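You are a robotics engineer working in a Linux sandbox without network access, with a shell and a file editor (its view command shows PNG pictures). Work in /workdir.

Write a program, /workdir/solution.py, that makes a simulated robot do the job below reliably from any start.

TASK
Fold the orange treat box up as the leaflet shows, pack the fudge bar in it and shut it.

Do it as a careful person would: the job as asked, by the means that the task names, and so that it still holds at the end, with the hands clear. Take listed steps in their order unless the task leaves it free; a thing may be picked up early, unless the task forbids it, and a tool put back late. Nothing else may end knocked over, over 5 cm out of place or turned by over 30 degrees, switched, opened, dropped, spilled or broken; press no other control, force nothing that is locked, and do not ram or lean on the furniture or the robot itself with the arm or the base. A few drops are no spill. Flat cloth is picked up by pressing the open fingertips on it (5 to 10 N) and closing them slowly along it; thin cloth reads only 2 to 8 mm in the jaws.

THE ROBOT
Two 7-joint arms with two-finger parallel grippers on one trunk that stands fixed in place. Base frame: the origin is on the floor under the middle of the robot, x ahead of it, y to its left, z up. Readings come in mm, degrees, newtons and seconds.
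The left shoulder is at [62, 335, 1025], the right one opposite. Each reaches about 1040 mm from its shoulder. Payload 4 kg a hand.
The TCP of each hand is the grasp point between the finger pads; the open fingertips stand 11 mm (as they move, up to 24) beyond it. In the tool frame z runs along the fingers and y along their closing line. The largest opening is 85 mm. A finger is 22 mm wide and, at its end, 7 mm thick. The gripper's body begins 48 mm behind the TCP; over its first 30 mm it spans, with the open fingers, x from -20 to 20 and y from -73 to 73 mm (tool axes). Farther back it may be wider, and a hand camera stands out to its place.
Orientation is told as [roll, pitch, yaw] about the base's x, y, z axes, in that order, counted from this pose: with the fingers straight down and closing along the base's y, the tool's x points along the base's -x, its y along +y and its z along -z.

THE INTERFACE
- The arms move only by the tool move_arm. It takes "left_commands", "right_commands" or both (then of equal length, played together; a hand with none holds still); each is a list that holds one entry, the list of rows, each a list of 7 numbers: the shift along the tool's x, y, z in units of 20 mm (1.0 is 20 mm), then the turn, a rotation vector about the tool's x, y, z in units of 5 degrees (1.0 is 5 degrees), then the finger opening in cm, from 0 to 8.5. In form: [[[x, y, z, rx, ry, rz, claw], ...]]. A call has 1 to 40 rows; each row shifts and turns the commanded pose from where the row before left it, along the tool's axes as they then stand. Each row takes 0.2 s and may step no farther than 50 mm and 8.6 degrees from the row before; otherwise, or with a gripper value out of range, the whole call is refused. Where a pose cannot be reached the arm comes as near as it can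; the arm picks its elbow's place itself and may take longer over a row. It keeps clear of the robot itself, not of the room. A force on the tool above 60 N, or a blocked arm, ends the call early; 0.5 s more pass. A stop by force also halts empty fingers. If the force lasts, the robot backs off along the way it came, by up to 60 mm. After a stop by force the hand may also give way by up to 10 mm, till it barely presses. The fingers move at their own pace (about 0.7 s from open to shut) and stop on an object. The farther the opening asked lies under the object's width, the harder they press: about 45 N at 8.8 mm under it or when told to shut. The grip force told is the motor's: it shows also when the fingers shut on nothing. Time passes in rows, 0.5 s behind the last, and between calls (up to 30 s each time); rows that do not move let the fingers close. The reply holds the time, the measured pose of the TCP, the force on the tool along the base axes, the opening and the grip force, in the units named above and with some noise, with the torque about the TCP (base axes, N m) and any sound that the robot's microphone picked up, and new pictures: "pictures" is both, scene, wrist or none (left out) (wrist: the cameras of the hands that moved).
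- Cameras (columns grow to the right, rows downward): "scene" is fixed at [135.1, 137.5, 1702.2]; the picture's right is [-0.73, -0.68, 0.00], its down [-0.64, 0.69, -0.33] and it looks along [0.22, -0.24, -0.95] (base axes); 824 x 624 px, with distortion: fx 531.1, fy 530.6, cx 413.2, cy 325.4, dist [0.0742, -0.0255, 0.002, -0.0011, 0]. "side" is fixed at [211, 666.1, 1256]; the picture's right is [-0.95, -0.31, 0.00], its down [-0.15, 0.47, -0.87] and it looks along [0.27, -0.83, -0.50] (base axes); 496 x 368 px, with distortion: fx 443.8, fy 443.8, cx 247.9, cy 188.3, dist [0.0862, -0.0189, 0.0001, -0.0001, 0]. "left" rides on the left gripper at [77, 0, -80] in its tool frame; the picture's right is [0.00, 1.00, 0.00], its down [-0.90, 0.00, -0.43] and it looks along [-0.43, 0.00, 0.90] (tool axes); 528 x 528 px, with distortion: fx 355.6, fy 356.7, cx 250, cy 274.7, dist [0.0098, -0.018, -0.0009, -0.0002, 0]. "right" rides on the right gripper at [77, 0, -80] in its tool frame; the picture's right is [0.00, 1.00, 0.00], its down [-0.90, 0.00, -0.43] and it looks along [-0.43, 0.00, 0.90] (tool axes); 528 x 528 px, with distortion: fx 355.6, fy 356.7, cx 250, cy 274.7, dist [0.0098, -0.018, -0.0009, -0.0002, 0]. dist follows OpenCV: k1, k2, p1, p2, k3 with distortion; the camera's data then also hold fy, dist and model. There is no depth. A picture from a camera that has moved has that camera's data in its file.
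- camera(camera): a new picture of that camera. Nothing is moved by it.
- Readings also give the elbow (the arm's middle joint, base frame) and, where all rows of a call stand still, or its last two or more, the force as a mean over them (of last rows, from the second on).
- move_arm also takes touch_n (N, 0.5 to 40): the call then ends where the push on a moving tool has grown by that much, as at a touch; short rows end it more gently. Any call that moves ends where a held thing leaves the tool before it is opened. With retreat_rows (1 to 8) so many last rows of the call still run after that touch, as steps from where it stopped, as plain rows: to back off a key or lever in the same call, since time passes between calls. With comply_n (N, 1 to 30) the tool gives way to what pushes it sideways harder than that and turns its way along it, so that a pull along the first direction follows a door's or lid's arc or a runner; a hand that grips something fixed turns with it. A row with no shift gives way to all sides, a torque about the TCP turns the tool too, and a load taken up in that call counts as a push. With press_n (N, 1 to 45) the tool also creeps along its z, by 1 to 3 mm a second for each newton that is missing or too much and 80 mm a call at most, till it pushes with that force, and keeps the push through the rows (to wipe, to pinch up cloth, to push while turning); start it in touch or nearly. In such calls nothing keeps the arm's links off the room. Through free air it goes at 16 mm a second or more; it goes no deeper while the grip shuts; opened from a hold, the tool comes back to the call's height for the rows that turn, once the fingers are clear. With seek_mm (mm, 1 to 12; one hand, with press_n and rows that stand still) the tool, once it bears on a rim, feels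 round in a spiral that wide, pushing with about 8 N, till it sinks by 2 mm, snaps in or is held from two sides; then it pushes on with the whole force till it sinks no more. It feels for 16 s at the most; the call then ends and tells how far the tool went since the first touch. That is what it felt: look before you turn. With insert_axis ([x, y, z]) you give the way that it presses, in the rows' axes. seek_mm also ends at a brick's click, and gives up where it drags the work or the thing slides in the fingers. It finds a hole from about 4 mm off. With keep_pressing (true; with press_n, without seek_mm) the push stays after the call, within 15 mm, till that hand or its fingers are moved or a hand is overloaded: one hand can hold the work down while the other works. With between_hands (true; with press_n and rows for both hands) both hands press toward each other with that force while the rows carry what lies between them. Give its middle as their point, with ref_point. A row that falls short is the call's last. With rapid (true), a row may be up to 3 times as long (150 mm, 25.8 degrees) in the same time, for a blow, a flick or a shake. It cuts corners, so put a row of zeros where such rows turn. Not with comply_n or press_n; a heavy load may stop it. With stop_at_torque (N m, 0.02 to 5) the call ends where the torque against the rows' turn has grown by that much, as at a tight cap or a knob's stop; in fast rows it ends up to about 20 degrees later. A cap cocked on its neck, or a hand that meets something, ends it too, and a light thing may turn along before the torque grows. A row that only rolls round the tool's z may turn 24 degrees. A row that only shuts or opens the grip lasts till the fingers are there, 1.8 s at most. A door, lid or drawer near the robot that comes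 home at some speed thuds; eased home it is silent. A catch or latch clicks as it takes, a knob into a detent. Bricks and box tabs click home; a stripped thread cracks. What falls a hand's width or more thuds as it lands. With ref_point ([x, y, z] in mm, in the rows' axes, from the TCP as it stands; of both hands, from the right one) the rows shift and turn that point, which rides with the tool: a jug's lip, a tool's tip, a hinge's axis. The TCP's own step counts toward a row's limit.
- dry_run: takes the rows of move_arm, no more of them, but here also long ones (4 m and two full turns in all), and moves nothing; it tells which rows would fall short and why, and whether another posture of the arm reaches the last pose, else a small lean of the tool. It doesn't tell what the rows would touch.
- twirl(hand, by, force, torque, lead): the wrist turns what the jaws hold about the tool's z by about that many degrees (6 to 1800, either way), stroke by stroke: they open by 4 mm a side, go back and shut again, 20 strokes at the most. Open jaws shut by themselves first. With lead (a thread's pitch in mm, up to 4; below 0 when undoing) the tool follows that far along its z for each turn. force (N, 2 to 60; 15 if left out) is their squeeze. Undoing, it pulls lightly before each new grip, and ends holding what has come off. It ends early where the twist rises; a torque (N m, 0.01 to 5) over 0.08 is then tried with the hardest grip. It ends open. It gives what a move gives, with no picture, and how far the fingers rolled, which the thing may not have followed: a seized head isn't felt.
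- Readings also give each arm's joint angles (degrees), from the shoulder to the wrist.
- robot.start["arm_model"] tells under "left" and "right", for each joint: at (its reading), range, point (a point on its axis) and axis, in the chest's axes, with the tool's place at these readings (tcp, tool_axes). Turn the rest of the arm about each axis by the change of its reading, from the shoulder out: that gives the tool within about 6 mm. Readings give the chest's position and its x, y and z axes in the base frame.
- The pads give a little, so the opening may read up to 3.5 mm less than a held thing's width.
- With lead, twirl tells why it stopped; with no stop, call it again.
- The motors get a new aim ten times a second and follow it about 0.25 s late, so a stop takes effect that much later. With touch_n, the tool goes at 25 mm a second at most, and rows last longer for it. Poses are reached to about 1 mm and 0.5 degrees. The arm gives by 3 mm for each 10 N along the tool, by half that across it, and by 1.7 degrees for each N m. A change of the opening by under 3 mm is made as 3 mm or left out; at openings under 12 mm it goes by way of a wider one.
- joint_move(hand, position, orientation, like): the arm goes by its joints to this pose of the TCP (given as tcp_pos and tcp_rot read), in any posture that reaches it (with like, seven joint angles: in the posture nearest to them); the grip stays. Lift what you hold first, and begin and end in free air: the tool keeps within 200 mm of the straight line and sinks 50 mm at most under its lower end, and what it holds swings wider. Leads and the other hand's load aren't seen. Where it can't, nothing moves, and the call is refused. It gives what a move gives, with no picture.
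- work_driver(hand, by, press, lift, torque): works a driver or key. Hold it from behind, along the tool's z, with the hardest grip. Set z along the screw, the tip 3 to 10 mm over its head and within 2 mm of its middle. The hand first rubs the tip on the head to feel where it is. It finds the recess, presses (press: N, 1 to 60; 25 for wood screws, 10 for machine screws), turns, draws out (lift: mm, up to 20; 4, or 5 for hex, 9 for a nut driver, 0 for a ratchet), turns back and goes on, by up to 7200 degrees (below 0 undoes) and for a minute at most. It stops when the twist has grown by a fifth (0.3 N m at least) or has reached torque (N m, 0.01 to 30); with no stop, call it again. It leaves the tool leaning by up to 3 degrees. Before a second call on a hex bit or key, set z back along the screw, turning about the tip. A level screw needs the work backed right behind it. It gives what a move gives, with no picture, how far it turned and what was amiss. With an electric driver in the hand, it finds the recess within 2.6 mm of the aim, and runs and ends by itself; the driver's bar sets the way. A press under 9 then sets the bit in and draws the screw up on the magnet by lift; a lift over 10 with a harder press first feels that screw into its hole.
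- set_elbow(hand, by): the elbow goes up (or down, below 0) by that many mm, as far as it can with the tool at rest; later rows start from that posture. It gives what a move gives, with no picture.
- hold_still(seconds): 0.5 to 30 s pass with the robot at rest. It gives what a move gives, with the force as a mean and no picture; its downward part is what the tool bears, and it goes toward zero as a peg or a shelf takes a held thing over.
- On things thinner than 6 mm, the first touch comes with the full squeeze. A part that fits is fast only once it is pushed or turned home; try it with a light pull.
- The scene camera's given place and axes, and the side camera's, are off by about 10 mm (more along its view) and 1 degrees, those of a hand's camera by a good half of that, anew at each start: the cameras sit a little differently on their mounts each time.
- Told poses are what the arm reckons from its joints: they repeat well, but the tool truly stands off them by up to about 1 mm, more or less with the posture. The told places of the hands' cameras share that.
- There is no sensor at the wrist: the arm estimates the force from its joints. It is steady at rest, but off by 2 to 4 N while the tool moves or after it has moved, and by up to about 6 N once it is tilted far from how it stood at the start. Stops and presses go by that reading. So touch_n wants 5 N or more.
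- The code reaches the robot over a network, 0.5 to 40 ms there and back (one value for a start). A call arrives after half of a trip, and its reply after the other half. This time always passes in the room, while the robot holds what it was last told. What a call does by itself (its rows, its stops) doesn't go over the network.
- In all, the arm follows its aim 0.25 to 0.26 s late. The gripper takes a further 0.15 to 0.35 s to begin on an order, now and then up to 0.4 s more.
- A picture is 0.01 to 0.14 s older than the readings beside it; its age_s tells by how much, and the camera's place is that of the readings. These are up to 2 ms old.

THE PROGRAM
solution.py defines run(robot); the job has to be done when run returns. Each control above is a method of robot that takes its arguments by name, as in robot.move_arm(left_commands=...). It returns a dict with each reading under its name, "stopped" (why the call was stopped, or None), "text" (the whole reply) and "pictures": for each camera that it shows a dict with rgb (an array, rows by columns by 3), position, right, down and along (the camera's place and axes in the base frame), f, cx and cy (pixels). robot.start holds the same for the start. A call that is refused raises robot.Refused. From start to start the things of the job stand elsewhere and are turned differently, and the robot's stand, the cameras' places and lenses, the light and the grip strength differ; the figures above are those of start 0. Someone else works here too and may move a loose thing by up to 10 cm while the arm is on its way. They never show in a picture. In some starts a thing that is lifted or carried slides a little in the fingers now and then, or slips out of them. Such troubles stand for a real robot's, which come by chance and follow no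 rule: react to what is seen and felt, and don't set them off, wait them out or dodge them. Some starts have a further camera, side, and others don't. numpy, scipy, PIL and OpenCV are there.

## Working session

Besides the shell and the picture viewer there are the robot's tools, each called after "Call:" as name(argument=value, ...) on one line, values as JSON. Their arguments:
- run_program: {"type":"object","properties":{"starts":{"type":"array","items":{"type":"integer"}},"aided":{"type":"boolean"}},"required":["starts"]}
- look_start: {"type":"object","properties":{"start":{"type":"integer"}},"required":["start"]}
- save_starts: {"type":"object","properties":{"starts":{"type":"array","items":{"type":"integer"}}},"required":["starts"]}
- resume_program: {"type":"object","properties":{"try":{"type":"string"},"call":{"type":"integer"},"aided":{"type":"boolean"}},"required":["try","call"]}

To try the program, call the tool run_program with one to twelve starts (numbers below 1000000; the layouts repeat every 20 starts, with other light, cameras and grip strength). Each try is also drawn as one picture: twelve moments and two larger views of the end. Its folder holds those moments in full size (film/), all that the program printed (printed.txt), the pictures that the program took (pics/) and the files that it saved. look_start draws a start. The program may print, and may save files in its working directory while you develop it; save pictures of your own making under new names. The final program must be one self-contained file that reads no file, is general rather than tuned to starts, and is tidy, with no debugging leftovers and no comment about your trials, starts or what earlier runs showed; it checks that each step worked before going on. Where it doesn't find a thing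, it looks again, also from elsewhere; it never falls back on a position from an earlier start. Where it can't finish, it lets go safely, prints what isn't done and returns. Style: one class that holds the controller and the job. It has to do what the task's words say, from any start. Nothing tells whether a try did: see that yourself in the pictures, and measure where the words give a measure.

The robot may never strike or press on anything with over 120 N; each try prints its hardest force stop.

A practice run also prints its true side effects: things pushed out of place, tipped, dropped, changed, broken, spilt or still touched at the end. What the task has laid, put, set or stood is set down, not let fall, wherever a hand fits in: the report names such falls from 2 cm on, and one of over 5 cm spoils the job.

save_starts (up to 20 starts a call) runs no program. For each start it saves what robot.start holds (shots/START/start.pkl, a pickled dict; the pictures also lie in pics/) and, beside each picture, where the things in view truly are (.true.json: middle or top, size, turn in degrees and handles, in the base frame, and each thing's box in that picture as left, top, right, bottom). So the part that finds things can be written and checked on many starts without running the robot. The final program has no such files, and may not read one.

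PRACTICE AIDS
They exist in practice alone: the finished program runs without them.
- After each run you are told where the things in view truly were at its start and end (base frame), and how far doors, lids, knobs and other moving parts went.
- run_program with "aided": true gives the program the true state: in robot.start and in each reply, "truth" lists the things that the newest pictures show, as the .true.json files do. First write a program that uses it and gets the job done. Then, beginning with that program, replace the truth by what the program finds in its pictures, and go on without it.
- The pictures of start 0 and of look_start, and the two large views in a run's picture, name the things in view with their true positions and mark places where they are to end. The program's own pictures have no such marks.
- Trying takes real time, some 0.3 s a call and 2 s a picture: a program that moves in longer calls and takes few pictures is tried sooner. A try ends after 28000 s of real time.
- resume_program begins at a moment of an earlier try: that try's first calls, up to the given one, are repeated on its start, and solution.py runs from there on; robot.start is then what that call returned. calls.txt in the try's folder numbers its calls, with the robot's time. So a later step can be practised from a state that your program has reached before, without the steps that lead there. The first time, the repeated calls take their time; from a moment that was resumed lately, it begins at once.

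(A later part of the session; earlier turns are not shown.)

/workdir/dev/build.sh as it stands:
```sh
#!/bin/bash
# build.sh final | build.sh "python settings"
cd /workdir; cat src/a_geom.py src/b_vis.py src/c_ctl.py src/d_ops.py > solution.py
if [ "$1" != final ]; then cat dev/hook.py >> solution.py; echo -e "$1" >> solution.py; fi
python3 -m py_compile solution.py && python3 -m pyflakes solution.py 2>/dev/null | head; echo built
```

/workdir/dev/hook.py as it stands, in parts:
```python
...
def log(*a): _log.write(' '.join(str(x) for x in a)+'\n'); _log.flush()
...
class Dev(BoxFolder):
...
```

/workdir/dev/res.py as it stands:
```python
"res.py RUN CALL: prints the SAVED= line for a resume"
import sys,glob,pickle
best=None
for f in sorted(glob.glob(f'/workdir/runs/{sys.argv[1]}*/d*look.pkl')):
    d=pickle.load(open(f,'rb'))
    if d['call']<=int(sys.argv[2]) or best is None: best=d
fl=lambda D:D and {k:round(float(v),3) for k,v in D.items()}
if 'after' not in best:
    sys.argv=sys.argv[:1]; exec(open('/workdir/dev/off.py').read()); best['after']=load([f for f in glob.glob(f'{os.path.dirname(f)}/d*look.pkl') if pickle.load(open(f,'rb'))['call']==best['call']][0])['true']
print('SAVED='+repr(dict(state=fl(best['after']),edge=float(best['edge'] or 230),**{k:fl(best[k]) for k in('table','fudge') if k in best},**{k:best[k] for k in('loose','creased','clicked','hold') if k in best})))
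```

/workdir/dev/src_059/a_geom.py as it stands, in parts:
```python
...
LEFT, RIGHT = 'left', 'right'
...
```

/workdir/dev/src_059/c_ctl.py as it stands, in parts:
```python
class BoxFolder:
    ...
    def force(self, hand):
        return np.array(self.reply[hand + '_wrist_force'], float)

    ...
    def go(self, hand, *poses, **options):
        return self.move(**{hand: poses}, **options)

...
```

View /workdir/runs/059_start11/film.png

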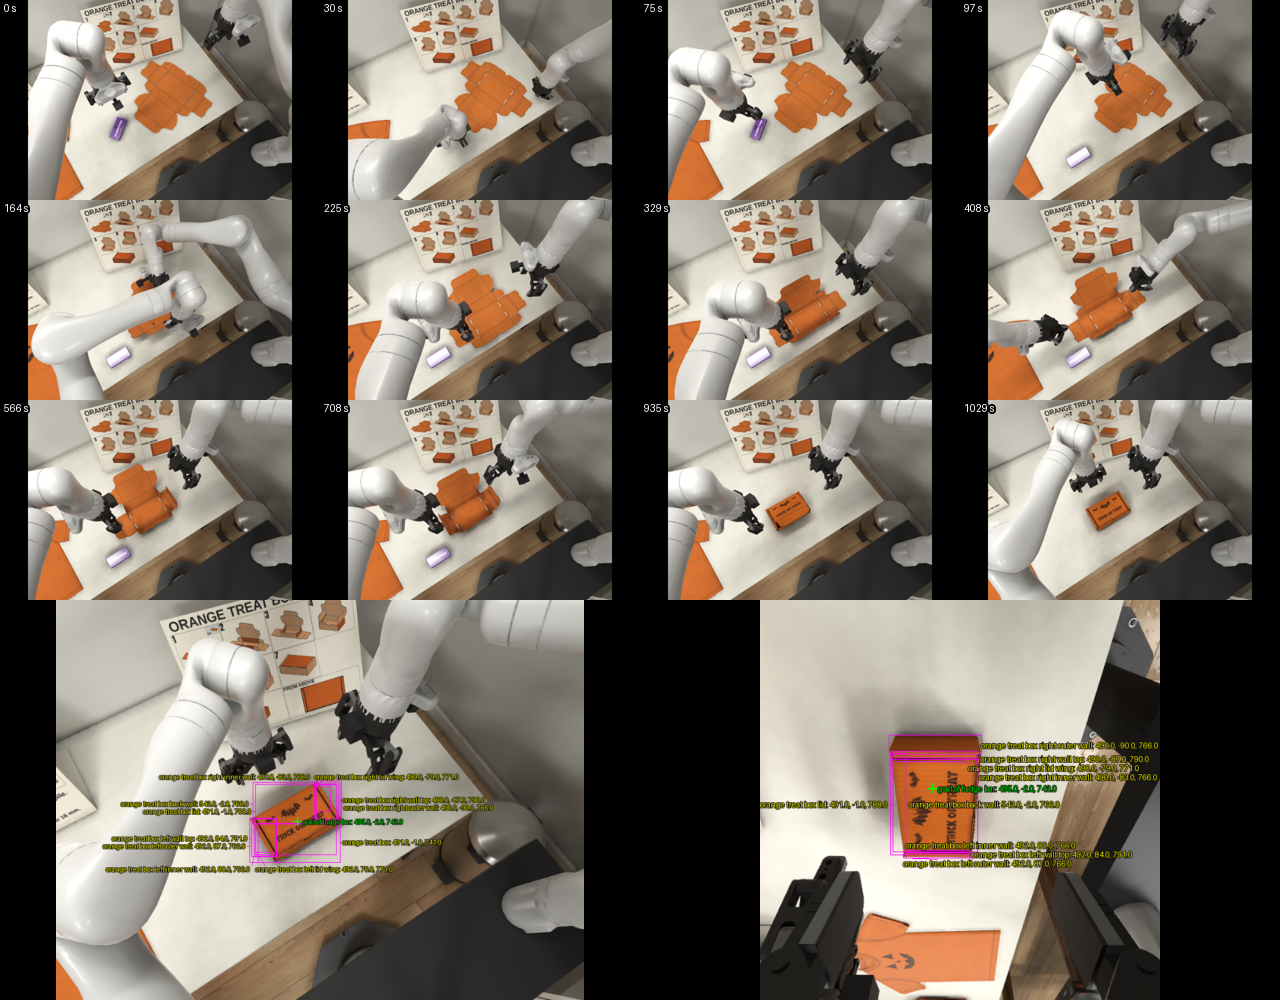

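```bash
cd /workdir && dev/L '^[^.]' 059_start11 170; grep -nE 'lock_side|roll_side' runs/059_start11/log.txt | head -40 | cut -c1-160
```

```text
/workdir/runs/059_start11
 fudge true [494.0, 157.0, 751.0] -50.0 t 0 err [ 0.7 3. 3.2 -1. ] 4
LOOK 20 t37 [finding the box and the fudge bar] TRUE 528 -183 20 t0 ERR [ 0.3 1.9 -0. ] q0.00
survey edge 294.0 table {'left': (739.5), 'right': (740.0)}
calib True [-2.1 -1.9 3.3 0.5 -0.1 0.3] [-2.1 -4.6 -2.3 0.1 0. -0.4]
LOOK 31 t66 [gauging the cameras] TRUE 528 -183 20 t0 ERR [0.2 0.1 0.3] q0.97
LOOK 57 t106 [setting the fudge bar aside] TRUE 528 -183 20 t0 ERR [ 0. -0.1 0.3] q0.97
 fudge true [380.0, 216.0, 751.0] -90.0 t 0 err [ 2. 0. -0.3 0. ] 2
LOOK 70 t146 [turning the blank] TRUE 416 -70 -89 t0 ERR [0.2 0.2 0.1] q0.95
LOOK 85 t191 [creasing the back wall] TRUE 416 -70 -89 t0 B=16 ERR [0.2 0.2 0.1] q0.96
LOOK 99 t233 [creasing the front wall] TRUE 417 -69 -90 t0 F=16 ERR [0.2 0.3 0.2] q0.96
LOOK 113 t280 [raising the front wall] TRUE 418 -69 -90 t0 F=69 ERR [0. 0.2 0.4] q0.97
LOOK 128 t330 [raising the back wall] TRUE 417 -70 -90 t0 B=68 ERR [ 0.7 1. -0. ] q0.91
LOOK 139 t358 [sliding the box] TRUE 488 1 -90 t0 B=60 ERR [ 0.4 1.2 -0.1] q0.91
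LOOK 157 t401 [folding the right ears in] TRUE 488 1 -90 t0 F=54 rfe=88 rbe=86 ERR [0.4 1.3 0.2] q0.90
LOOK 175 t443 [folding the left ears in] TRUE 490 1 -90 t0 B=52 lfe=88 lbe=85 ERR [ 0.3 0.4 -0.2] q0.90
LOOK 190 t481 [curling the right wall] TRUE 489 1 -90 t0 rI=46 ERR [ 0.3 0.7 -0.3] q0.89
LOOK 208 t529 [creasing the right wall] TRUE 490 0 -90 t0 rO=31 rT=47 rI=19 ERR [ 0.1 1. -0.4] q0.86
LOOK 223 t567 [curling the left wall] TRUE 490 0 -91 t0 lI=46 ERR [-0.1 1.2 0.5] q0.89
LOOK 241 t616 [creasing the left wall] TRUE 490 1 -90 t0 lO=29 lT=47 lI=21 ERR [ 0.2 1.1 -0.2] q0.88
PRINT While locking the right wall: the wall has sprung open.
LOOK 262 t671 [locking the right wall] TRUE 487 -3 -90 t0 F=92 B=92 lfe=84 lbe=82 rO=51 rT=42 rI=66 ERR [-0. 0.9 0.1] F-23 B-23 rT-22 rI+13 q0.84
LOOK 280 t721 [creasing the right wall] TRUE 487 -4 -90 t0 F=66 B=65 rO=28 rT=52 rI=3 ERR [0.1 1. 0. ] q0.86
LOOK 301 t774 [locking the right wall] TRUE 487 -3 -90 t0 F=86 B=90 lbe=84 rbe=89 rO=89 rT=92 rI=87 ERR [-0.3 1.8 0.1] q0.92
LOOK 321 t836 [locking the left wall] TRUE 487 -2 -90 t0 F=89 lfe=89 lbe=89 lO=89 lT=90 lI=89 ERR [-0.3 0.9 -0.1] q0.81
LOOK 349 t887 [packing the fudge bar] TRUE 486 -2 -90 t0 ERR [ 0. 0.8 -0. ] q0.86
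 fudge true [479.0, -1.0, 754.0] -90.0 t 0 err [ 0. 1.3 -3.3 0. ] 2
LOOK 370 t936 [folding the wings in] TRUE 489 -0 -91 t0 lid=59 lw=88 rw=88 ERR [-1.1 0.3 0.4] q0.90
LOOK 385 t978 [creasing the tuck flap] TRUE 491 0 -91 t0 lid=66 tk=22 ERR [-1.1 0.5 0.1] q0.83
LOOK 405 t1029 [shutting the lid] TRUE 491 -1 -91 t0 lid=92 tk=88 ERR [-0.5 0.4 0.1] lw-11 rw-11 q0.90
PRINT The box is folded, packed and shut.
END shutting the lid 405 calls
164:. 242 roll_side:23 L R  | 
165:. 243 roll_side:23 L R  | 
166:. 246 roll_side:24 L  | 
167:. 247 roll_side:25 L  | 
168:. 248 roll_side:26 L e[1 1 4] F[0 1 8]  | 
169:. 249 roll_side:29 l e[1 1 4] F[0 1 8] R  | 
170:. 250 roll_side:30 l e[1 1 4] F[-1 1 8] R  | 
171:. 251 roll_side:31 l e[1 1 4] F[-1 1 9] R  | 
172:. 252 roll_side:32 l e[1 1 4] F[-1 1 8] R w14/2  | 
173:. 253 lock_side:19 l e[1 1 4] F[0 1 9] R w9/16  | 
174:. 254 lock_side:22 l e[1 1 4] F[0 2 8] R e[0 2 12] F[5 -2 23] w9/18  | 
175:. 255 lock_side:23 l e[1 1 4] F[1 2 8] R w10/40  | 
194:. 281 roll_side:23 L R F[4 0 -1]  | 
195:. 282 roll_side:23 L R  | 
196:. 285 roll_side:24 L  | 
197:. 286 roll_side:25 L  | 
198:. 287 roll_side:26 L e[1 2 5] F[1 2 9]  | 
199:. 288 roll_side:29 l e[1 2 5] F[1 2 10] R  | 
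200:. 289 roll_side:30 l e[1 2 5] F[2 2 9] R  | 
201:. 290 roll_side:31 l e[1 2 5] F[2 2 9] R  | 
202:. 291 roll_side:32 l e[1 2 5] F[2 2 9] R w17/12  | 
203:. 292 lock_side:19 l e[1 2 5] F[2 2 9] R F[2 -1 3] w9/16  | 
204:. 293 lock_side:22 l e[1 2 5] F[2 2 8] R e[0 1 10] F[6 -1 20] w9/18  |  heard: click, click
205:. 294 lock_side:23 l e[1 2 5] F[2 1 9] R  | 
206:. 295 lock_side:26 l e[1 2 5] F[2 2 8] R e[-2 -1 13] F[3 -3 27]  | 
207:. 296 lock_side:31 L R  | 
210:. 302 roll_side:18 L R  | 
211:. 303 roll_side:18 L R  | 
212:. 306 roll_side:19 R  | 
213:. 307 roll_side:20 R e[0 1 8] F[3 -2 14]  | 
214:. 308 roll_side:29 L r e[0 1 8] F[3 -2 14]  | 
215:. 309 roll_side:30 L r e[0 1 8] F[3 -2 14]  | 
216:. 310 roll_side:31 L r e[0 1 8] F[3 -2 14]  | 
217:. 311 roll_side:32 L w16/7 r e[-1 1 8] F[1 -1 13]  | 
218:. 312 lock_side:19 L w9/14 r e[-2 1 8] F[1 -1 13]  | 
219:. 313 lock_side:22 L e[0 1 9] F[-3 0 17] w9/15 r e[-2 1 8] F[1 0 13]  |  heard: click, click
220:. 314 lock_side:23 L r e[-2 1 8] F[1 -1 13]  | 
221:. 315 lock_side:26 L e[2 -1 13] F[-5 -5 25] r e[-2 1 8] F[1 0 13]  | 
222:. 316 lock_side:31 L R  | 
```

```bash
cd /workdir && ls runs/059_start15 | grep -v pkl; sed -n 293,308p runs/059_start15/calls.txt | cut -c1-260
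```

```text
calls.txt
film
film.png
log.txt
pics
printed.txt
solution.py
293 730.7 s camera
294 732.2 s move_arm
295 733.7 s move_arm
296 735.5 s move_arm
297 736.8 s move_arm
298 738.5 s move_arm
299 740.3 s move_arm
300 742.3 s move_arm
301 744.1 s move_arm
302 745.6 s move_arm
303 747.5 s move_arm
304 749.3 s move_arm
305 750.2 s move_arm
306 753.7 s move_arm
307 753.7 s camera
308 756.5 s move_arm
```

```bash
cd /workdir && cat dev/x.sh; cat > dev/x.py <<'EOF'
def work(s):
    p=s.aim[LEFT].copy()
    def g(o): return np.r_[p[:6],o]
    def rd(): return f"{s.reply['left_width']:.1f}/{s.reply['left_grasp_force']:.1f}"
    for hold in np.arange(46.4,44.5,-0.2):
        s.go(LEFT,g(hold+4),*[g(hold)]*3); a=[rd()]
        for k in range(4):
            s.go(LEFT,g(hold)); a.append(rd())
        log('G',round(hold,1),*a,s.force(LEFT),s.spy.seen.get('fudge bar',{}).get('size'))
Dev.work=work
EOF
dev/x.sh 059_start15 294
```

```text
#!/bin/bash
# x.sh RUN CALL : build with dev/x.py as the experiment, resuming there
cd /workdir; dev/build.sh "$(python3 dev/res.py $1 $2)" >/dev/null; cat dev/x.py >> solution.py; python3 -m py_compile solution.py && echo built
built
```

Call:
resume_program(try="059_start15", call=294, aided=true)

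```text
start 15: the program ran to its end; ended at 780 s after 52 calls; force stops 0; side effects: fudge bar is still touched; picture: runs/060_start15/film.png
truly, at the start (base frame, mm): orange treat box middle [505.0, -191.0, 741.0], turned -60.0 degrees; fudge bar middle [626.0, 51.0, 751.0], turned 37.0 degrees; orange treat box inside top [508.0, -189.0, 743.0], turned -60.0 degrees; orange treat box right front ear middle [493.0, -322.0, 741.0], turned to -0.0 degrees (shut 90.0, open 0.0); orange treat box right inner wall middle [589.0, -337.0, 741.0], turned to 0.0 degrees (shut 90.0, open 0.0); orange treat box right wall top middle [575.0, -313.0, 741.0], turned to 0.0 degrees (shut 90.0, open 0.0); orange treat box right outer wall middle [561.0, -289.0, 741.0], turned to -0.0 degrees (shut 90.0, open 0.0); orange treat box left lid wing middle [591.0, -33.0, 741.0], turned to 0.0 degrees (shut 90.0, open 0.0); orange treat box left back ear middle [517.0, -60.0, 741.0], turned to 0.0 degrees (shut 90.0, open 0.0); orange treat box front wall middle [438.0, -230.0, 741.0], turned to 0.0 degrees (shut 90.0, open 0.0); orange treat box left inner wall middle [421.0, -46.0, 741.0], turned to 0.0 degrees (shut 90.0, open 0.0); orange treat box right back ear middle [624.0, -247.0, 741.0], turned to 0.0 degrees (shut 90.0, open 0.0); orange treat box left wall top middle [435.0, -69.0, 741.0], turned to 0.0 degrees (shut 90.0, open 0.0); orange treat box left outer wall middle [449.0, -93.0, 741.0], turned to -0.0 degrees (shut 90.0, open 0.0); orange treat box lid middle [637.0, -115.0, 741.0], turned to -0.0 degrees (shut 90.0, open 0.0); orange treat box tuck flap middle [699.0, -80.0, 741.0], turned to -0.0 degrees (shut 90.0, open 0.0)
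truly, at the end (base frame, mm): orange treat box middle [492.0, 1.0, 741.0], turned -90.0 degrees; fudge bar middle [378.0, 216.0, 751.0], turned -89.0 degrees; orange treat box inside top [496.0, 1.0, 743.0], turned -90.0 degrees; orange treat box left front ear middle [462.0, 86.0, 765.0], turned to 89.4 degrees (shut 90.0, open 0.0); orange treat box left outer wall middle [492.0, 89.0, 766.0], turned to 89.4 degrees (shut 90.0, open 0.0); orange treat box left wall top middle [492.0, 86.0, 791.0], turned to 87.7 degrees (shut 90.0, open 0.0); orange treat box left inner wall middle [492.0, 82.0, 767.0], turned to 91.5 degrees (shut 90.0, open 0.0); orange treat box left back ear middle [522.0, 86.0, 764.0], turned to 89.4 degrees (shut 90.0, open 0.0); orange treat box left lid wing middle [545.0, 95.0, 843.0], turned to -0.5 degrees (shut 90.0, open 0.0); orange treat box front wall middle [439.0, 1.0, 766.0], turned to 89.4 degrees (shut 90.0, open 0.0); orange treat box right lid wing middle [544.0, -94.0, 843.0], turned to 0.2 degrees (shut 90.0, open 0.0); orange treat box back wall middle [544.0, 0.0, 766.0], turned to 90.6 degrees (shut 90.0, open 0.0); orange treat box lid middle [544.0, 0.0, 841.0], turned to -1.0 degrees (shut 90.0, open 0.0); orange treat box right wall top middle [492.0, -85.0, 791.0], turned to 86.8 degrees (shut 90.0, open 0.0); orange treat box tuck flap middle [544.0, 0.0, 913.0], turned to 1.3 degrees (shut 90.0, open 0.0); orange treat box right front ear middle [462.0, -85.0, 765.0], turned to 89.4 degrees (shut 90.0, open 0.0)
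truly, parts that move: orange treat box right front ear turns from 90 (shut) to 0 (open) degrees: -0 at the start, -3.9 to 172 on the way, 89.4 at the end; orange treat box right inner wall turns from 90 (shut) to 0 (open) degrees: 0 at the start, 0 to 105.4 on the way, 92.3 at the end; orange treat box right wall top turns from 90 (shut) to 0 (open) degrees: 0 at the start, -2.9 to 94.7 on the way, 86.8 at the end; orange treat box right outer wall turns from 90 (shut) to 0 (open) degrees: -0 at the start, -0 to 90.6 on the way, 89.4 at the end; orange treat box left lid wing turns from 90 (shut) to 0 (open) degrees: 0 at the start, -0.5 to 0.1 on the way, -0.5 at the end; orange treat box left back ear turns from 90 (shut) to 0 (open) degrees: 0 at the start, -1.4 to 165.1 on the way, 89.4 at the end; orange treat box front wall turns from 90 (shut) to 0 (open) degrees: 0 at the start, 0 to 137 on the way, 89.4 at the end; orange treat box left inner wall turns from 90 (shut) to 0 (open) degrees: 0 at the start, 0 to 105.2 on the way, 91.5 at the end
The box is folded, packed and shut.
```

```bash
cd /workdir && dev/L '^G'
```

```text
/workdir/runs/060_start15
G 46.4 46.8/2.3 46.8/2.7 46.8/2.1 46.8/2.7 46.8/2.9 [-1.7 -0.5 -0.2] [100.0, 48.0, 22.0]
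G 46.2 46.0/0.4 46.0/0.4 46.0/0.2 46.0/0.0 46.0/0.1 [-2. -0.1 0.3] [100.0, 48.0, 22.0]
G 46.0 46.4/0.1 46.4/0.0 46.4/0.0 46.4/0.1 46.4/0.1 [-2.3 0. 0.3] [100.0, 48.0, 22.0]
G 45.8 46.4/0.1 46.4/0.0 46.4/0.1 46.4/0.0 46.4/0.1 [-2.4 0. 0.3] [100.0, 48.0, 22.0]
G 45.6 45.6/1.3 45.6/0.7 45.6/1.3 45.6/0.7 45.6/1.1 [-2.3 -0.1 0.5] [100.0, 48.0, 22.0]
G 45.4 46.0/1.7 46.0/1.4 46.0/0.8 46.0/0.7 46.0/1.6 [-1.4 -1.3 0.1] [100.0, 48.0, 22.0]
G 45.2 46.0/0.5 46.0/1.2 46.0/0.4 46.0/1.1 46.0/0.8 [-2.3 -1. -0.7] [100.0, 48.0, 22.0]
G 45.0 45.6/1.8 45.6/1.5 45.6/1.7 45.6/1.7 45.6/1.7 [-1.8 -1.2 -0.5] [100.0, 48.0, 22.0]
G 44.8 45.2/2.6 45.2/2.8 45.2/2.4 45.2/3.0 45.2/2.4 [-2. -0.9 -0.3] [100.0, 48.0, 22.0]
G 44.6 45.2/2.4 45.2/2.8 45.2/3.4 45.2/2.6 45.2/2.7 [-2. -1.1 -0.3] [100.0, 48.0, 22.0]
```

```bash
cd /workdir && cat > dev/x.py <<'EOF'
def work(s):
    p=s.aim[LEFT].copy()
    def g(o,z=0): return np.r_[p[:2],p[2]+z,p[3:6],o]
    def rd(): return f"{s.reply['left_width']:.1f}/{s.reply['left_grasp_force']:.1f}"
    def tr(): t=s.spy.seen.get('fudge bar',{}); return t.get('centre'),t.get('yaw'),t.get('tilt')
    for hold in (46.4,46.2,46.0):
        s.go(LEFT,g(hold+4),*[g(hold)]*3); a=[rd()]
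        for k in range(4):
            s.go(LEFT,g(hold)); a.append(rd())
        log('G',round(hold,1),*a,s.force(LEFT),tr())
    s.go(LEFT,g(hold,8),g(hold,8),step=4); log('G lift',rd(),tr(),s.force(LEFT))
    s.go(LEFT,g(hold),g(hold),step=4); log('G down',rd(),tr(),s.force(LEFT))
    for k in range(3):
        s.go(LEFT,*[g(56)]*3); s.go(LEFT,g(50.4),*[g(46.4)]*3); log('G from 56',rd(),tr())
    for k in range(3):
        s.go(LEFT,*[g(50.4)]*4); a=rd(); s.go(LEFT,*[g(46.4)]*3); log('G from 50.4',a,rd(),tr())
    for k in range(3):
        s.go(LEFT,g(50.4),*[g(46.4)]*3); log('G quick',rd(),tr())
    log('G',s.spy.seen.get('fudge bar'))
    s.go(LEFT,*[g(66)]*3)
Dev.work=work
EOF
dev/x.sh 059_start15 294
```

```text
built
```

Call:
resume_program(try="059_start15", call=294, aided=true)

```text
start 15: the program ran to its end; ended at 771 s after 34 calls; force stops 0; side effects: none; picture: runs/061_start15/film.png
truly, at the start (base frame, mm): orange treat box middle [505.0, -191.0, 741.0], turned -60.0 degrees; fudge bar middle [626.0, 51.0, 751.0], turned 37.0 degrees; orange treat box inside top [508.0, -189.0, 743.0], turned -60.0 degrees; orange treat box right front ear middle [493.0, -322.0, 741.0], turned to -0.0 degrees (shut 90.0, open 0.0); orange treat box right inner wall middle [589.0, -337.0, 741.0], turned to 0.0 degrees (shut 90.0, open 0.0); orange treat box right wall top middle [575.0, -313.0, 741.0], turned to 0.0 degrees (shut 90.0, open 0.0); orange treat box right outer wall middle [561.0, -289.0, 741.0], turned to -0.0 degrees (shut 90.0, open 0.0); orange treat box left lid wing middle [591.0, -33.0, 741.0], turned to 0.0 degrees (shut 90.0, open 0.0); orange treat box left back ear middle [517.0, -60.0, 741.0], turned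 to 0.0 degrees (shut 90.0, open 0.0); orange treat box front wall middle [438.0, -230.0, 741.0], turned to 0.0 degrees (shut 90.0, open 0.0); orange treat box left inner wall middle [421.0, -46.0, 741.0], turned to 0.0 degrees (shut 90.0, open 0.0); orange treat box right back ear middle [624.0, -247.0, 741.0], turned to 0.0 degrees (shut 90.0, open 0.0); orange treat box left wall top middle [435.0, -69.0, 741.0], turned to 0.0 degrees (shut 90.0, open 0.0); orange treat box left outer wall middle [449.0, -93.0, 741.0], turned to -0.0 degrees (shut 90.0, open 0.0); orange treat box lid middle [637.0, -115.0, 741.0], turned to -0.0 degrees (shut 90.0, open 0.0); orange treat box tuck flap middle [699.0, -80.0, 741.0], turned to -0.0 degrees (shut 90.0, open 0.0)
truly, at the end (base frame, mm): orange treat box middle [492.0, 1.0, 741.0], turned -90.0 degrees; fudge bar middle [380.0, 216.0, 751.0], turned -89.0 degrees; orange treat box inside top [496.0, 1.0, 743.0], turned -90.0 degrees; orange treat box left front ear middle [462.0, 86.0, 765.0], turned to 89.4 degrees (shut 90.0, open 0.0); orange treat box left outer wall middle [492.0, 89.0, 766.0], turned to 89.4 degrees (shut 90.0, open 0.0); orange treat box left wall top middle [492.0, 86.0, 791.0], turned to 87.7 degrees (shut 90.0, open 0.0); orange treat box left inner wall middle [492.0, 82.0, 767.0], turned to 91.5 degrees (shut 90.0, open 0.0); orange treat box left back ear middle [522.0, 86.0, 764.0], turned to 89.4 degrees (shut 90.0, open 0.0); orange treat box left lid wing middle [545.0, 95.0, 843.0], turned to -0.5 degrees (shut 90.0, open 0.0); orange treat box front wall middle [439.0, 1.0, 766.0], turned to 89.4 degrees (shut 90.0, open 0.0); orange treat box right lid wing middle [544.0, -94.0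, 843.0], turned to 0.2 degrees (shut 90.0, open 0.0); orange treat box back wall middle [544.0, 0.0, 766.0], turned to 90.6 degrees (shut 90.0, open 0.0); orange treat box lid middle [544.0, 0.0, 841.0], turned to -1.0 degrees (shut 90.0, open 0.0); orange treat box right wall top middle [492.0, -85.0, 791.0], turned to 86.8 degrees (shut 90.0, open 0.0); orange treat box tuck flap middle [544.0, 0.0, 913.0], turned to 1.3 degrees (shut 90.0, open 0.0); orange treat box right outer wall middle [492.0, -88.0, 766.0], turned to 89.4 degrees (shut 90.0, open 0.0)
truly, parts that move: orange treat box right front ear turns from 90 (shut) to 0 (open) degrees: -0 at the start, -0 to -0 on the way, -0 at the end; orange treat box right inner wall turns from 90 (shut) to 0 (open) degrees: 0 at the start, 0 to 0 on the way, 0 at the end; orange treat box right wall top turns from 90 (shut) to 0 (open) degrees: 0 at the start, 0 to 86.8 on the way, 86.8 at the end; orange treat box right outer wall turns from 90 (shut) to 0 (open) degrees: -0 at the start, -0 to 89.4 on the way, 89.4 at the end; orange treat box left lid wing turns from 90 (shut) to 0 (open) degrees: 0 at the start, -0.5 to 0 on the way, -0.5 at the end; orange treat box left back ear turns from 90 (shut) to 0 (open) degrees: 0 at the start, 0 to 89.4 on the way, 89.4 at the end; orange treat box front wall turns from 90 (shut) to 0 (open) degrees: 0 at the start, 0 to 89.4 on the way, 89.4 at the end; orange treat box left inner wall turns from 90 (shut) to 0 (open) degrees: 0 at the start, 0 to 91.5 on the way, 91.5 at the end
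The box is folded, packed and shut.
```

```bash
cd /workdir && dev/L '^G' '' 400
```

```text
/workdir/runs/061_start15
G 46.4 46.8/2.3 46.8/2.7 46.8/2.1 46.8/2.7 46.8/2.9 [-1.7 -0.5 -0.2] ([379.0, 216.0, 751.0], -89.0, 0)
G 46.2 50.0/0.1 46.0/0.5 46.0/0.4 46.0/0.5 46.0/0.8 [-1.8 -0.2 0.5] ([379.0, 216.0, 751.0], -89.0, 0)
G 46.0 46.4/0.1 46.4/0.2 46.4/0.0 46.4/0.0 46.4/0.1 [-2.3 0. 0.3] ([379.0, 216.0, 751.0], -89.0, 0)
G lift 46.4/0.0 ([379.0, 216.0, 751.0], -89.0, 0) [-1.4 -1.5 -1.6]
G down 46.4/0.1 ([379.0, 216.0, 751.0], -89.0, 0) [-1.2 -1.6 1.5]
G from 56 46.4/0.4 ([379.0, 216.0, 751.0], -89.0, 0)
G from 56 46.4/0.1 ([379.0, 216.0, 751.0], -89.0, 0)
G from 56 46.4/0.0 ([379.0, 216.0, 751.0], -89.0, 0)
G from 50.4 50.4/0.1 46.4/0.1 ([379.0, 216.0, 751.0], -89.0, 0)
G from 50.4 50.4/0.0 46.4/0.0 ([379.0, 216.0, 751.0], -89.0, 0)
G from 50.4 50.4/0.0 46.4/0.0 ([379.0, 216.0, 751.0], -89.0, 0)
G quick 46.4/0.1 ([379.0, 216.0, 751.0], -89.0, 0)
G quick 46.4/0.1 ([379.0, 216.0, 751.0], -89.0, 0)
G quick 46.4/0.1 ([379.0, 216.0, 751.0], -89.0, 0)
G {'name': 'fudge bar', 'centre': [379.0, 216.0, 751.0], 'size': [100.0, 48.0, 22.0], 'yaw': -89.0, 'tilt': 0, 'foot_top_z': [740.0, 762.0]}
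```

```bash
cd /workdir && cat > dev/x.py <<'EOF'
def work(s):
    p=s.aim[LEFT].copy()
    def g(o,z=0): return np.r_[p[:2],p[2]+z,p[3:6],o]
    def rd(o,z=0):
        f=[]
        for k in range(3): s.go(LEFT,g(o,z)); f.append(s.reply['left_grasp_force'])
        return f"{s.reply['left_width']:.1f}/{np.mean(f):.1f}"
    def tr(): t=s.spy.seen.get('fudge bar',{}); return t.get('centre')[2],t.get('tilt')
    for hold in (48.0,47.6,47.3,47.0,46.8,47.3,46.8,46.6,46.8,46.4,46.8,46.4,46.4,46.8,46.2,46.8,46.0,46.8,45.8,46.8):
        s.go(LEFT,*[g(hold+4)]*3); s.go(LEFT,*[g(hold)]*3); a=rd(hold)
        s.go(LEFT,g(hold,8),step=4); b=rd(hold,8); t=tr()
        s.go(LEFT,g(hold),step=4); log('G',hold,a,'lift',b,t)
    s.go(LEFT,*[g(66)]*3)
Dev.work=work
EOF
dev/x.sh 059_start15 44
```

```text
built
```

Call:
resume_program(try="059_start15", call=44, aided=true)

```text
start 15: the program ran to its end; ended at 253 s after 201 calls; force stops 0; side effects: none; picture: runs/062_start15/film.png
truly, at the start (base frame, mm): orange treat box middle [505.0, -191.0, 741.0], turned -60.0 degrees; fudge bar middle [626.0, 51.0, 751.0], turned 37.0 degrees; orange treat box inside top [508.0, -189.0, 743.0], turned -60.0 degrees; orange treat box right front ear middle [493.0, -322.0, 741.0], turned to -0.0 degrees (shut 90.0, open 0.0); orange treat box right inner wall middle [589.0, -337.0, 741.0], turned to 0.0 degrees (shut 90.0, open 0.0); orange treat box right wall top middle [575.0, -313.0, 741.0], turned to 0.0 degrees (shut 90.0, open 0.0); orange treat box right outer wall middle [561.0, -289.0, 741.0], turned to -0.0 degrees (shut 90.0, open 0.0); orange treat box left lid wing middle [591.0, -33.0, 741.0], turned to 0.0 degrees (shut 90.0, open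 0.0); orange treat box left back ear middle [517.0, -60.0, 741.0], turned to 0.0 degrees (shut 90.0, open 0.0); orange treat box front wall middle [438.0, -230.0, 741.0], turned to 0.0 degrees (shut 90.0, open 0.0); orange treat box left inner wall middle [421.0, -46.0, 741.0], turned to 0.0 degrees (shut 90.0, open 0.0); orange treat box right back ear middle [624.0, -247.0, 741.0], turned to 0.0 degrees (shut 90.0, open 0.0); orange treat box left wall top middle [435.0, -69.0, 741.0], turned to 0.0 degrees (shut 90.0, open 0.0); orange treat box left outer wall middle [449.0, -93.0, 741.0], turned to -0.0 degrees (shut 90.0, open 0.0); orange treat box lid middle [637.0, -115.0, 741.0], turned to -0.0 degrees (shut 90.0, open 0.0); orange treat box tuck flap middle [699.0, -80.0, 741.0], turned to -0.0 degrees (shut 90.0, open 0.0)
truly, at the end (base frame, mm): orange treat box middle [505.0, -191.0, 741.0], turned -60.0 degrees; fudge bar middle [629.0, 51.0, 751.0], turned 37.0 degrees; orange treat box inside top [508.0, -189.0, 743.0], turned -60.0 degrees; orange treat box left lid wing middle [591.0, -33.0, 741.0], turned to 0.0 degrees (shut 90.0, open 0.0); orange treat box tuck flap middle [699.0, -80.0, 741.0], turned to -0.0 degrees (shut 90.0, open 0.0); orange treat box left back ear middle [517.0, -60.0, 741.0], turned to 0.0 degrees (shut 90.0, open 0.0); orange treat box lid middle [637.0, -115.0, 741.0], turned to -0.0 degrees (shut 90.0, open 0.0); orange treat box back wall middle [572.0, -153.0, 741.0], turned to -0.0 degrees (shut 90.0, open 0.0); orange treat box left wall top middle [435.0, -69.0, 741.0], turned to 0.0 degrees (shut 90.0, open 0.0); orange treat box left inner wall middle [421.0, -46.0, 741.0], turned to 0.0 degrees (shut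 90.0, open 0.0); orange treat box left outer wall middle [449.0, -93.0, 741.0], turned to -0.0 degrees (shut 90.0, open 0.0); orange treat box right lid wing middle [685.0, -197.0, 741.0], turned to 0.0 degrees (shut 90.0, open 0.0); orange treat box front wall middle [438.0, -230.0, 741.0], turned to 0.0 degrees (shut 90.0, open 0.0); box leaflet middle [855.0, -125.0, 873.0], turned -84.0 degrees; orange treat box right front ear middle [493.0, -322.0, 741.0], turned to -0.0 degrees (shut 90.0, open 0.0); orange treat box right back ear middle [624.0, -247.0, 741.0], turned to 0.0 degrees (shut 90.0, open 0.0)
truly, parts that move: orange treat box right front ear turns from 90 (shut) to 0 (open) degrees: -0 at the start, -0 to -0 on the way, -0 at the end; orange treat box right inner wall turns from 90 (shut) to 0 (open) degrees: 0 at the start, 0 to 0 on the way, 0 at the end; orange treat box right wall top turns from 90 (shut) to 0 (open) degrees: 0 at the start, 0 to 0 on the way, 0 at the end; orange treat box right outer wall turns from 90 (shut) to 0 (open) degrees: -0 at the start, -0 to -0 on the way, -0 at the end; orange treat box left lid wing turns from 90 (shut) to 0 (open) degrees: 0 at the start, 0 to 0 on the way, 0 at the end; orange treat box left back ear turns from 90 (shut) to 0 (open) degrees: 0 at the start, 0 to 0 on the way, 0 at the end; orange treat box front wall turns from 90 (shut) to 0 (open) degrees: 0 at the start, 0 to 0 on the way, 0 at the end; orange treat box left inner wall turns from 90 (shut) to 0 (open) degrees: 0 at the start, 0 to 0 on the way, 0 at the end
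The box is folded, packed and shut.
```

```bash
cd /workdir && dev/L '^G' '' 400
```

```text
/workdir/runs/062_start15
G 48.0 48.0/0.5 lift 48.0/0.5 (751.0, 0)
G 47.6 48.0/0.0 lift 48.0/0.6 (751.0, 0)
G 47.3 47.2/1.4 lift 47.2/1.1 (759.0, 0)
G 47.0 47.6/1.1 lift 47.6/0.8 (751.0, 0)
G 46.8 47.2/1.8 lift 47.2/1.9 (759.0, 0)
G 47.3 47.6/1.2 lift 47.6/0.8 (759.0, 0)
G 46.8 47.6/0.8 lift 47.6/0.9 (751.0, 0)
G 46.6 47.2/2.1 lift 47.2/2.0 (759.0, 0)
G 46.8 47.6/1.1 lift 47.6/1.2 (754.0, 0)
G 46.4 46.4/5.8 lift 46.4/5.6 (759.0, 0)
G 46.8 47.6/1.2 lift 47.6/1.0 (759.0, 0)
G 46.4 47.2/2.5 lift 47.2/2.0 (759.0, 0)
G 46.4 46.0/6.4 lift 46.0/6.1 (759.0, 0)
G 46.8 47.2/1.5 lift 47.2/1.2 (758.0, 0)
G 46.2 47.2/2.5 lift 47.2/2.5 (759.0, 0)
G 46.8 47.2/1.6 lift 47.2/1.6 (759.0, 0)
G 46.0 46.4/6.0 lift 46.4/5.9 (759.0, 0)
G 46.8 47.6/1.1 lift 47.6/1.3 (758.0, 0)
G 45.8 46.4/5.8 lift 46.4/5.7 (759.0, 0)
G 46.8 47.6/1.3 lift 47.6/1.3 (759.0, 0)
```

```bash
cd /workdir && cat > dev/x.py <<'EOF'
def work(s):
    p=s.aim[LEFT].copy()
    def g(o,z=0,dx=0,yaw=0): return np.r_[p[0]+dx,p[1]-dx,p[2]+z,p[3:5],p[5]+yaw,o]
    def rd(o,z=0):
        f=[]
        for k in range(4): s.go(LEFT,g(o,z)); f.append(s.reply['left_grasp_force'])
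        return f"{s.reply['left_width']:.1f}/{np.mean(f):.1f}"
    def tr(): t=s.spy.seen.get('fudge bar',{}); return t.get('centre'),t.get('tilt')
    for hold in (46.8,46.7,46.7,46.6,46.6,46.5,46.5,46.4):
        s.go(LEFT,*[g(hold+4)]*3); s.go(LEFT,*[g(hold)]*3); a=rd(hold)
        s.go(LEFT,g(hold,13),step=7); t0=tr()
        for k in range(2):
            s.go(LEFT,g(hold,13,-100),g(hold,13,-100,60),g(hold,60,-100,60),g(hold,13,-100,60),g(hold,13),step=25)
        b=rd(hold,13); t=tr()
        s.go(LEFT,g(hold),step=4); log('G',hold,a,t0,'after',b,t)
    s.go(LEFT,*[g(66)]*3)
Dev.work=work
EOF
dev/x.sh 059_start15 44
```

```text
built
```

Call:
resume_program(try="059_start15", call=44, aided=true)

```text
start 15: the program ran to its end; ended at 257 s after 113 calls; force stops 0; side effects: none; picture: runs/063_start15/film.png
truly, at the start (base frame, mm): orange treat box middle [505.0, -191.0, 741.0], turned -60.0 degrees; fudge bar middle [626.0, 51.0, 751.0], turned 37.0 degrees; orange treat box inside top [508.0, -189.0, 743.0], turned -60.0 degrees; orange treat box right front ear middle [493.0, -322.0, 741.0], turned to -0.0 degrees (shut 90.0, open 0.0); orange treat box right inner wall middle [589.0, -337.0, 741.0], turned to 0.0 degrees (shut 90.0, open 0.0); orange treat box right wall top middle [575.0, -313.0, 741.0], turned to 0.0 degrees (shut 90.0, open 0.0); orange treat box right outer wall middle [561.0, -289.0, 741.0], turned to -0.0 degrees (shut 90.0, open 0.0); orange treat box left lid wing middle [591.0, -33.0, 741.0], turned to 0.0 degrees (shut 90.0, open 0.0); orange treat box left back ear middle [517.0, -60.0, 741.0], turned to 0.0 degrees (shut 90.0, open 0.0); orange treat box front wall middle [438.0, -230.0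, 741.0], turned to 0.0 degrees (shut 90.0, open 0.0); orange treat box left inner wall middle [421.0, -46.0, 741.0], turned to 0.0 degrees (shut 90.0, open 0.0); orange treat box right back ear middle [624.0, -247.0, 741.0], turned to 0.0 degrees (shut 90.0, open 0.0); orange treat box left wall top middle [435.0, -69.0, 741.0], turned to 0.0 degrees (shut 90.0, open 0.0); orange treat box left outer wall middle [449.0, -93.0, 741.0], turned to -0.0 degrees (shut 90.0, open 0.0); orange treat box lid middle [637.0, -115.0, 741.0], turned to -0.0 degrees (shut 90.0, open 0.0); orange treat box tuck flap middle [699.0, -80.0, 741.0], turned to -0.0 degrees (shut 90.0, open 0.0)
truly, at the end (base frame, mm): orange treat box middle [505.0, -191.0, 741.0], turned -60.0 degrees; fudge bar middle [518.0, 162.0, 751.0], turned 49.0 degrees; orange treat box inside top [508.0, -189.0, 743.0], turned -60.0 degrees; orange treat box left lid wing middle [591.0, -33.0, 741.0], turned to 0.0 degrees (shut 90.0, open 0.0); orange treat box tuck flap middle [699.0, -80.0, 741.0], turned to -0.0 degrees (shut 90.0, open 0.0); orange treat box left back ear middle [517.0, -60.0, 741.0], turned to 0.0 degrees (shut 90.0, open 0.0); orange treat box lid middle [637.0, -115.0, 741.0], turned to -0.0 degrees (shut 90.0, open 0.0); orange treat box back wall middle [572.0, -153.0, 741.0], turned to -0.0 degrees (shut 90.0, open 0.0); orange treat box left wall top middle [435.0, -69.0, 741.0], turned to 0.0 degrees (shut 90.0, open 0.0); orange treat box left inner wall middle [421.0, -46.0, 741.0], turned to 0.0 degrees (shut 90.0, open 0.0); orange treat box left outer wall middle [449.0, -93.0, 741.0], turned to -0.0 degrees (shut 90.0, open 0.0); orange treat box right lid wing middle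 [685.0, -197.0, 741.0], turned to 0.0 degrees (shut 90.0, open 0.0); box leaflet middle [855.0, -125.0, 873.0], turned -84.0 degrees; orange treat box front wall middle [438.0, -230.0, 741.0], turned to 0.0 degrees (shut 90.0, open 0.0); orange treat box right back ear middle [624.0, -247.0, 741.0], turned to 0.0 degrees (shut 90.0, open 0.0); orange treat box right front ear middle [493.0, -322.0, 741.0], turned to -0.0 degrees (shut 90.0, open 0.0)
truly, parts that move: orange treat box right front ear turns from 90 (shut) to 0 (open) degrees: -0 at the start, -0 to -0 on the way, -0 at the end; orange treat box right inner wall turns from 90 (shut) to 0 (open) degrees: 0 at the start, 0 to 0 on the way, 0 at the end; orange treat box right wall top turns from 90 (shut) to 0 (open) degrees: 0 at the start, 0 to 0 on the way, 0 at the end; orange treat box right outer wall turns from 90 (shut) to 0 (open) degrees: -0 at the start, -0 to -0 on the way, -0 at the end; orange treat box left lid wing turns from 90 (shut) to 0 (open) degrees: 0 at the start, 0 to 0 on the way, 0 at the end; orange treat box left back ear turns from 90 (shut) to 0 (open) degrees: 0 at the start, 0 to 0 on the way, 0 at the end; orange treat box front wall turns from 90 (shut) to 0 (open) degrees: 0 at the start, 0 to 0 on the way, 0 at the end; orange treat box left inner wall turns from 90 (shut) to 0 (open) degrees: 0 at the start, 0 to 0 on the way, 0 at the end
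The box is folded, packed and shut.
```

```bash
cd /workdir && dev/L '^G|held' '' 400
```

```text
/workdir/runs/063_start15
G 46.8 47.2/1.5 ([628.0, 50.0, 765.0], 0) after 47.2/1.9 ([628.0, 50.0, 764.0], 0)
G 46.7 47.6/1.1 ([628.0, 50.0, 763.0], 0) after 47.2/0.0 ([527.0, 151.0, 751.0], 0)
G 46.7 47.2/0.0 ([527.0, 151.0, 751.0], 0) after 47.2/0.1 ([523.0, 158.0, 751.0], 0)
G 46.6 47.2/0.1 ([523.0, 158.0, 751.0], 0) after 47.2/0.1 ([521.0, 159.0, 751.0], 0)
G 46.6 47.2/0.1 ([521.0, 159.0, 751.0], 0) after 47.2/0.1 ([521.0, 158.0, 751.0], 0)
G 46.5 46.0/0.0 ([521.0, 158.0, 751.0], 0) after 46.0/0.1 ([518.0, 162.0, 751.0], 0)
G 46.5 46.0/0.0 ([518.0, 162.0, 751.0], 0) after 46.0/0.1 ([518.0, 162.0, 751.0], 0)
G 46.4 46.0/0.1 ([518.0, 162.0, 751.0], 0) after 46.0/0.1 ([518.0, 162.0, 751.0], 0)
```

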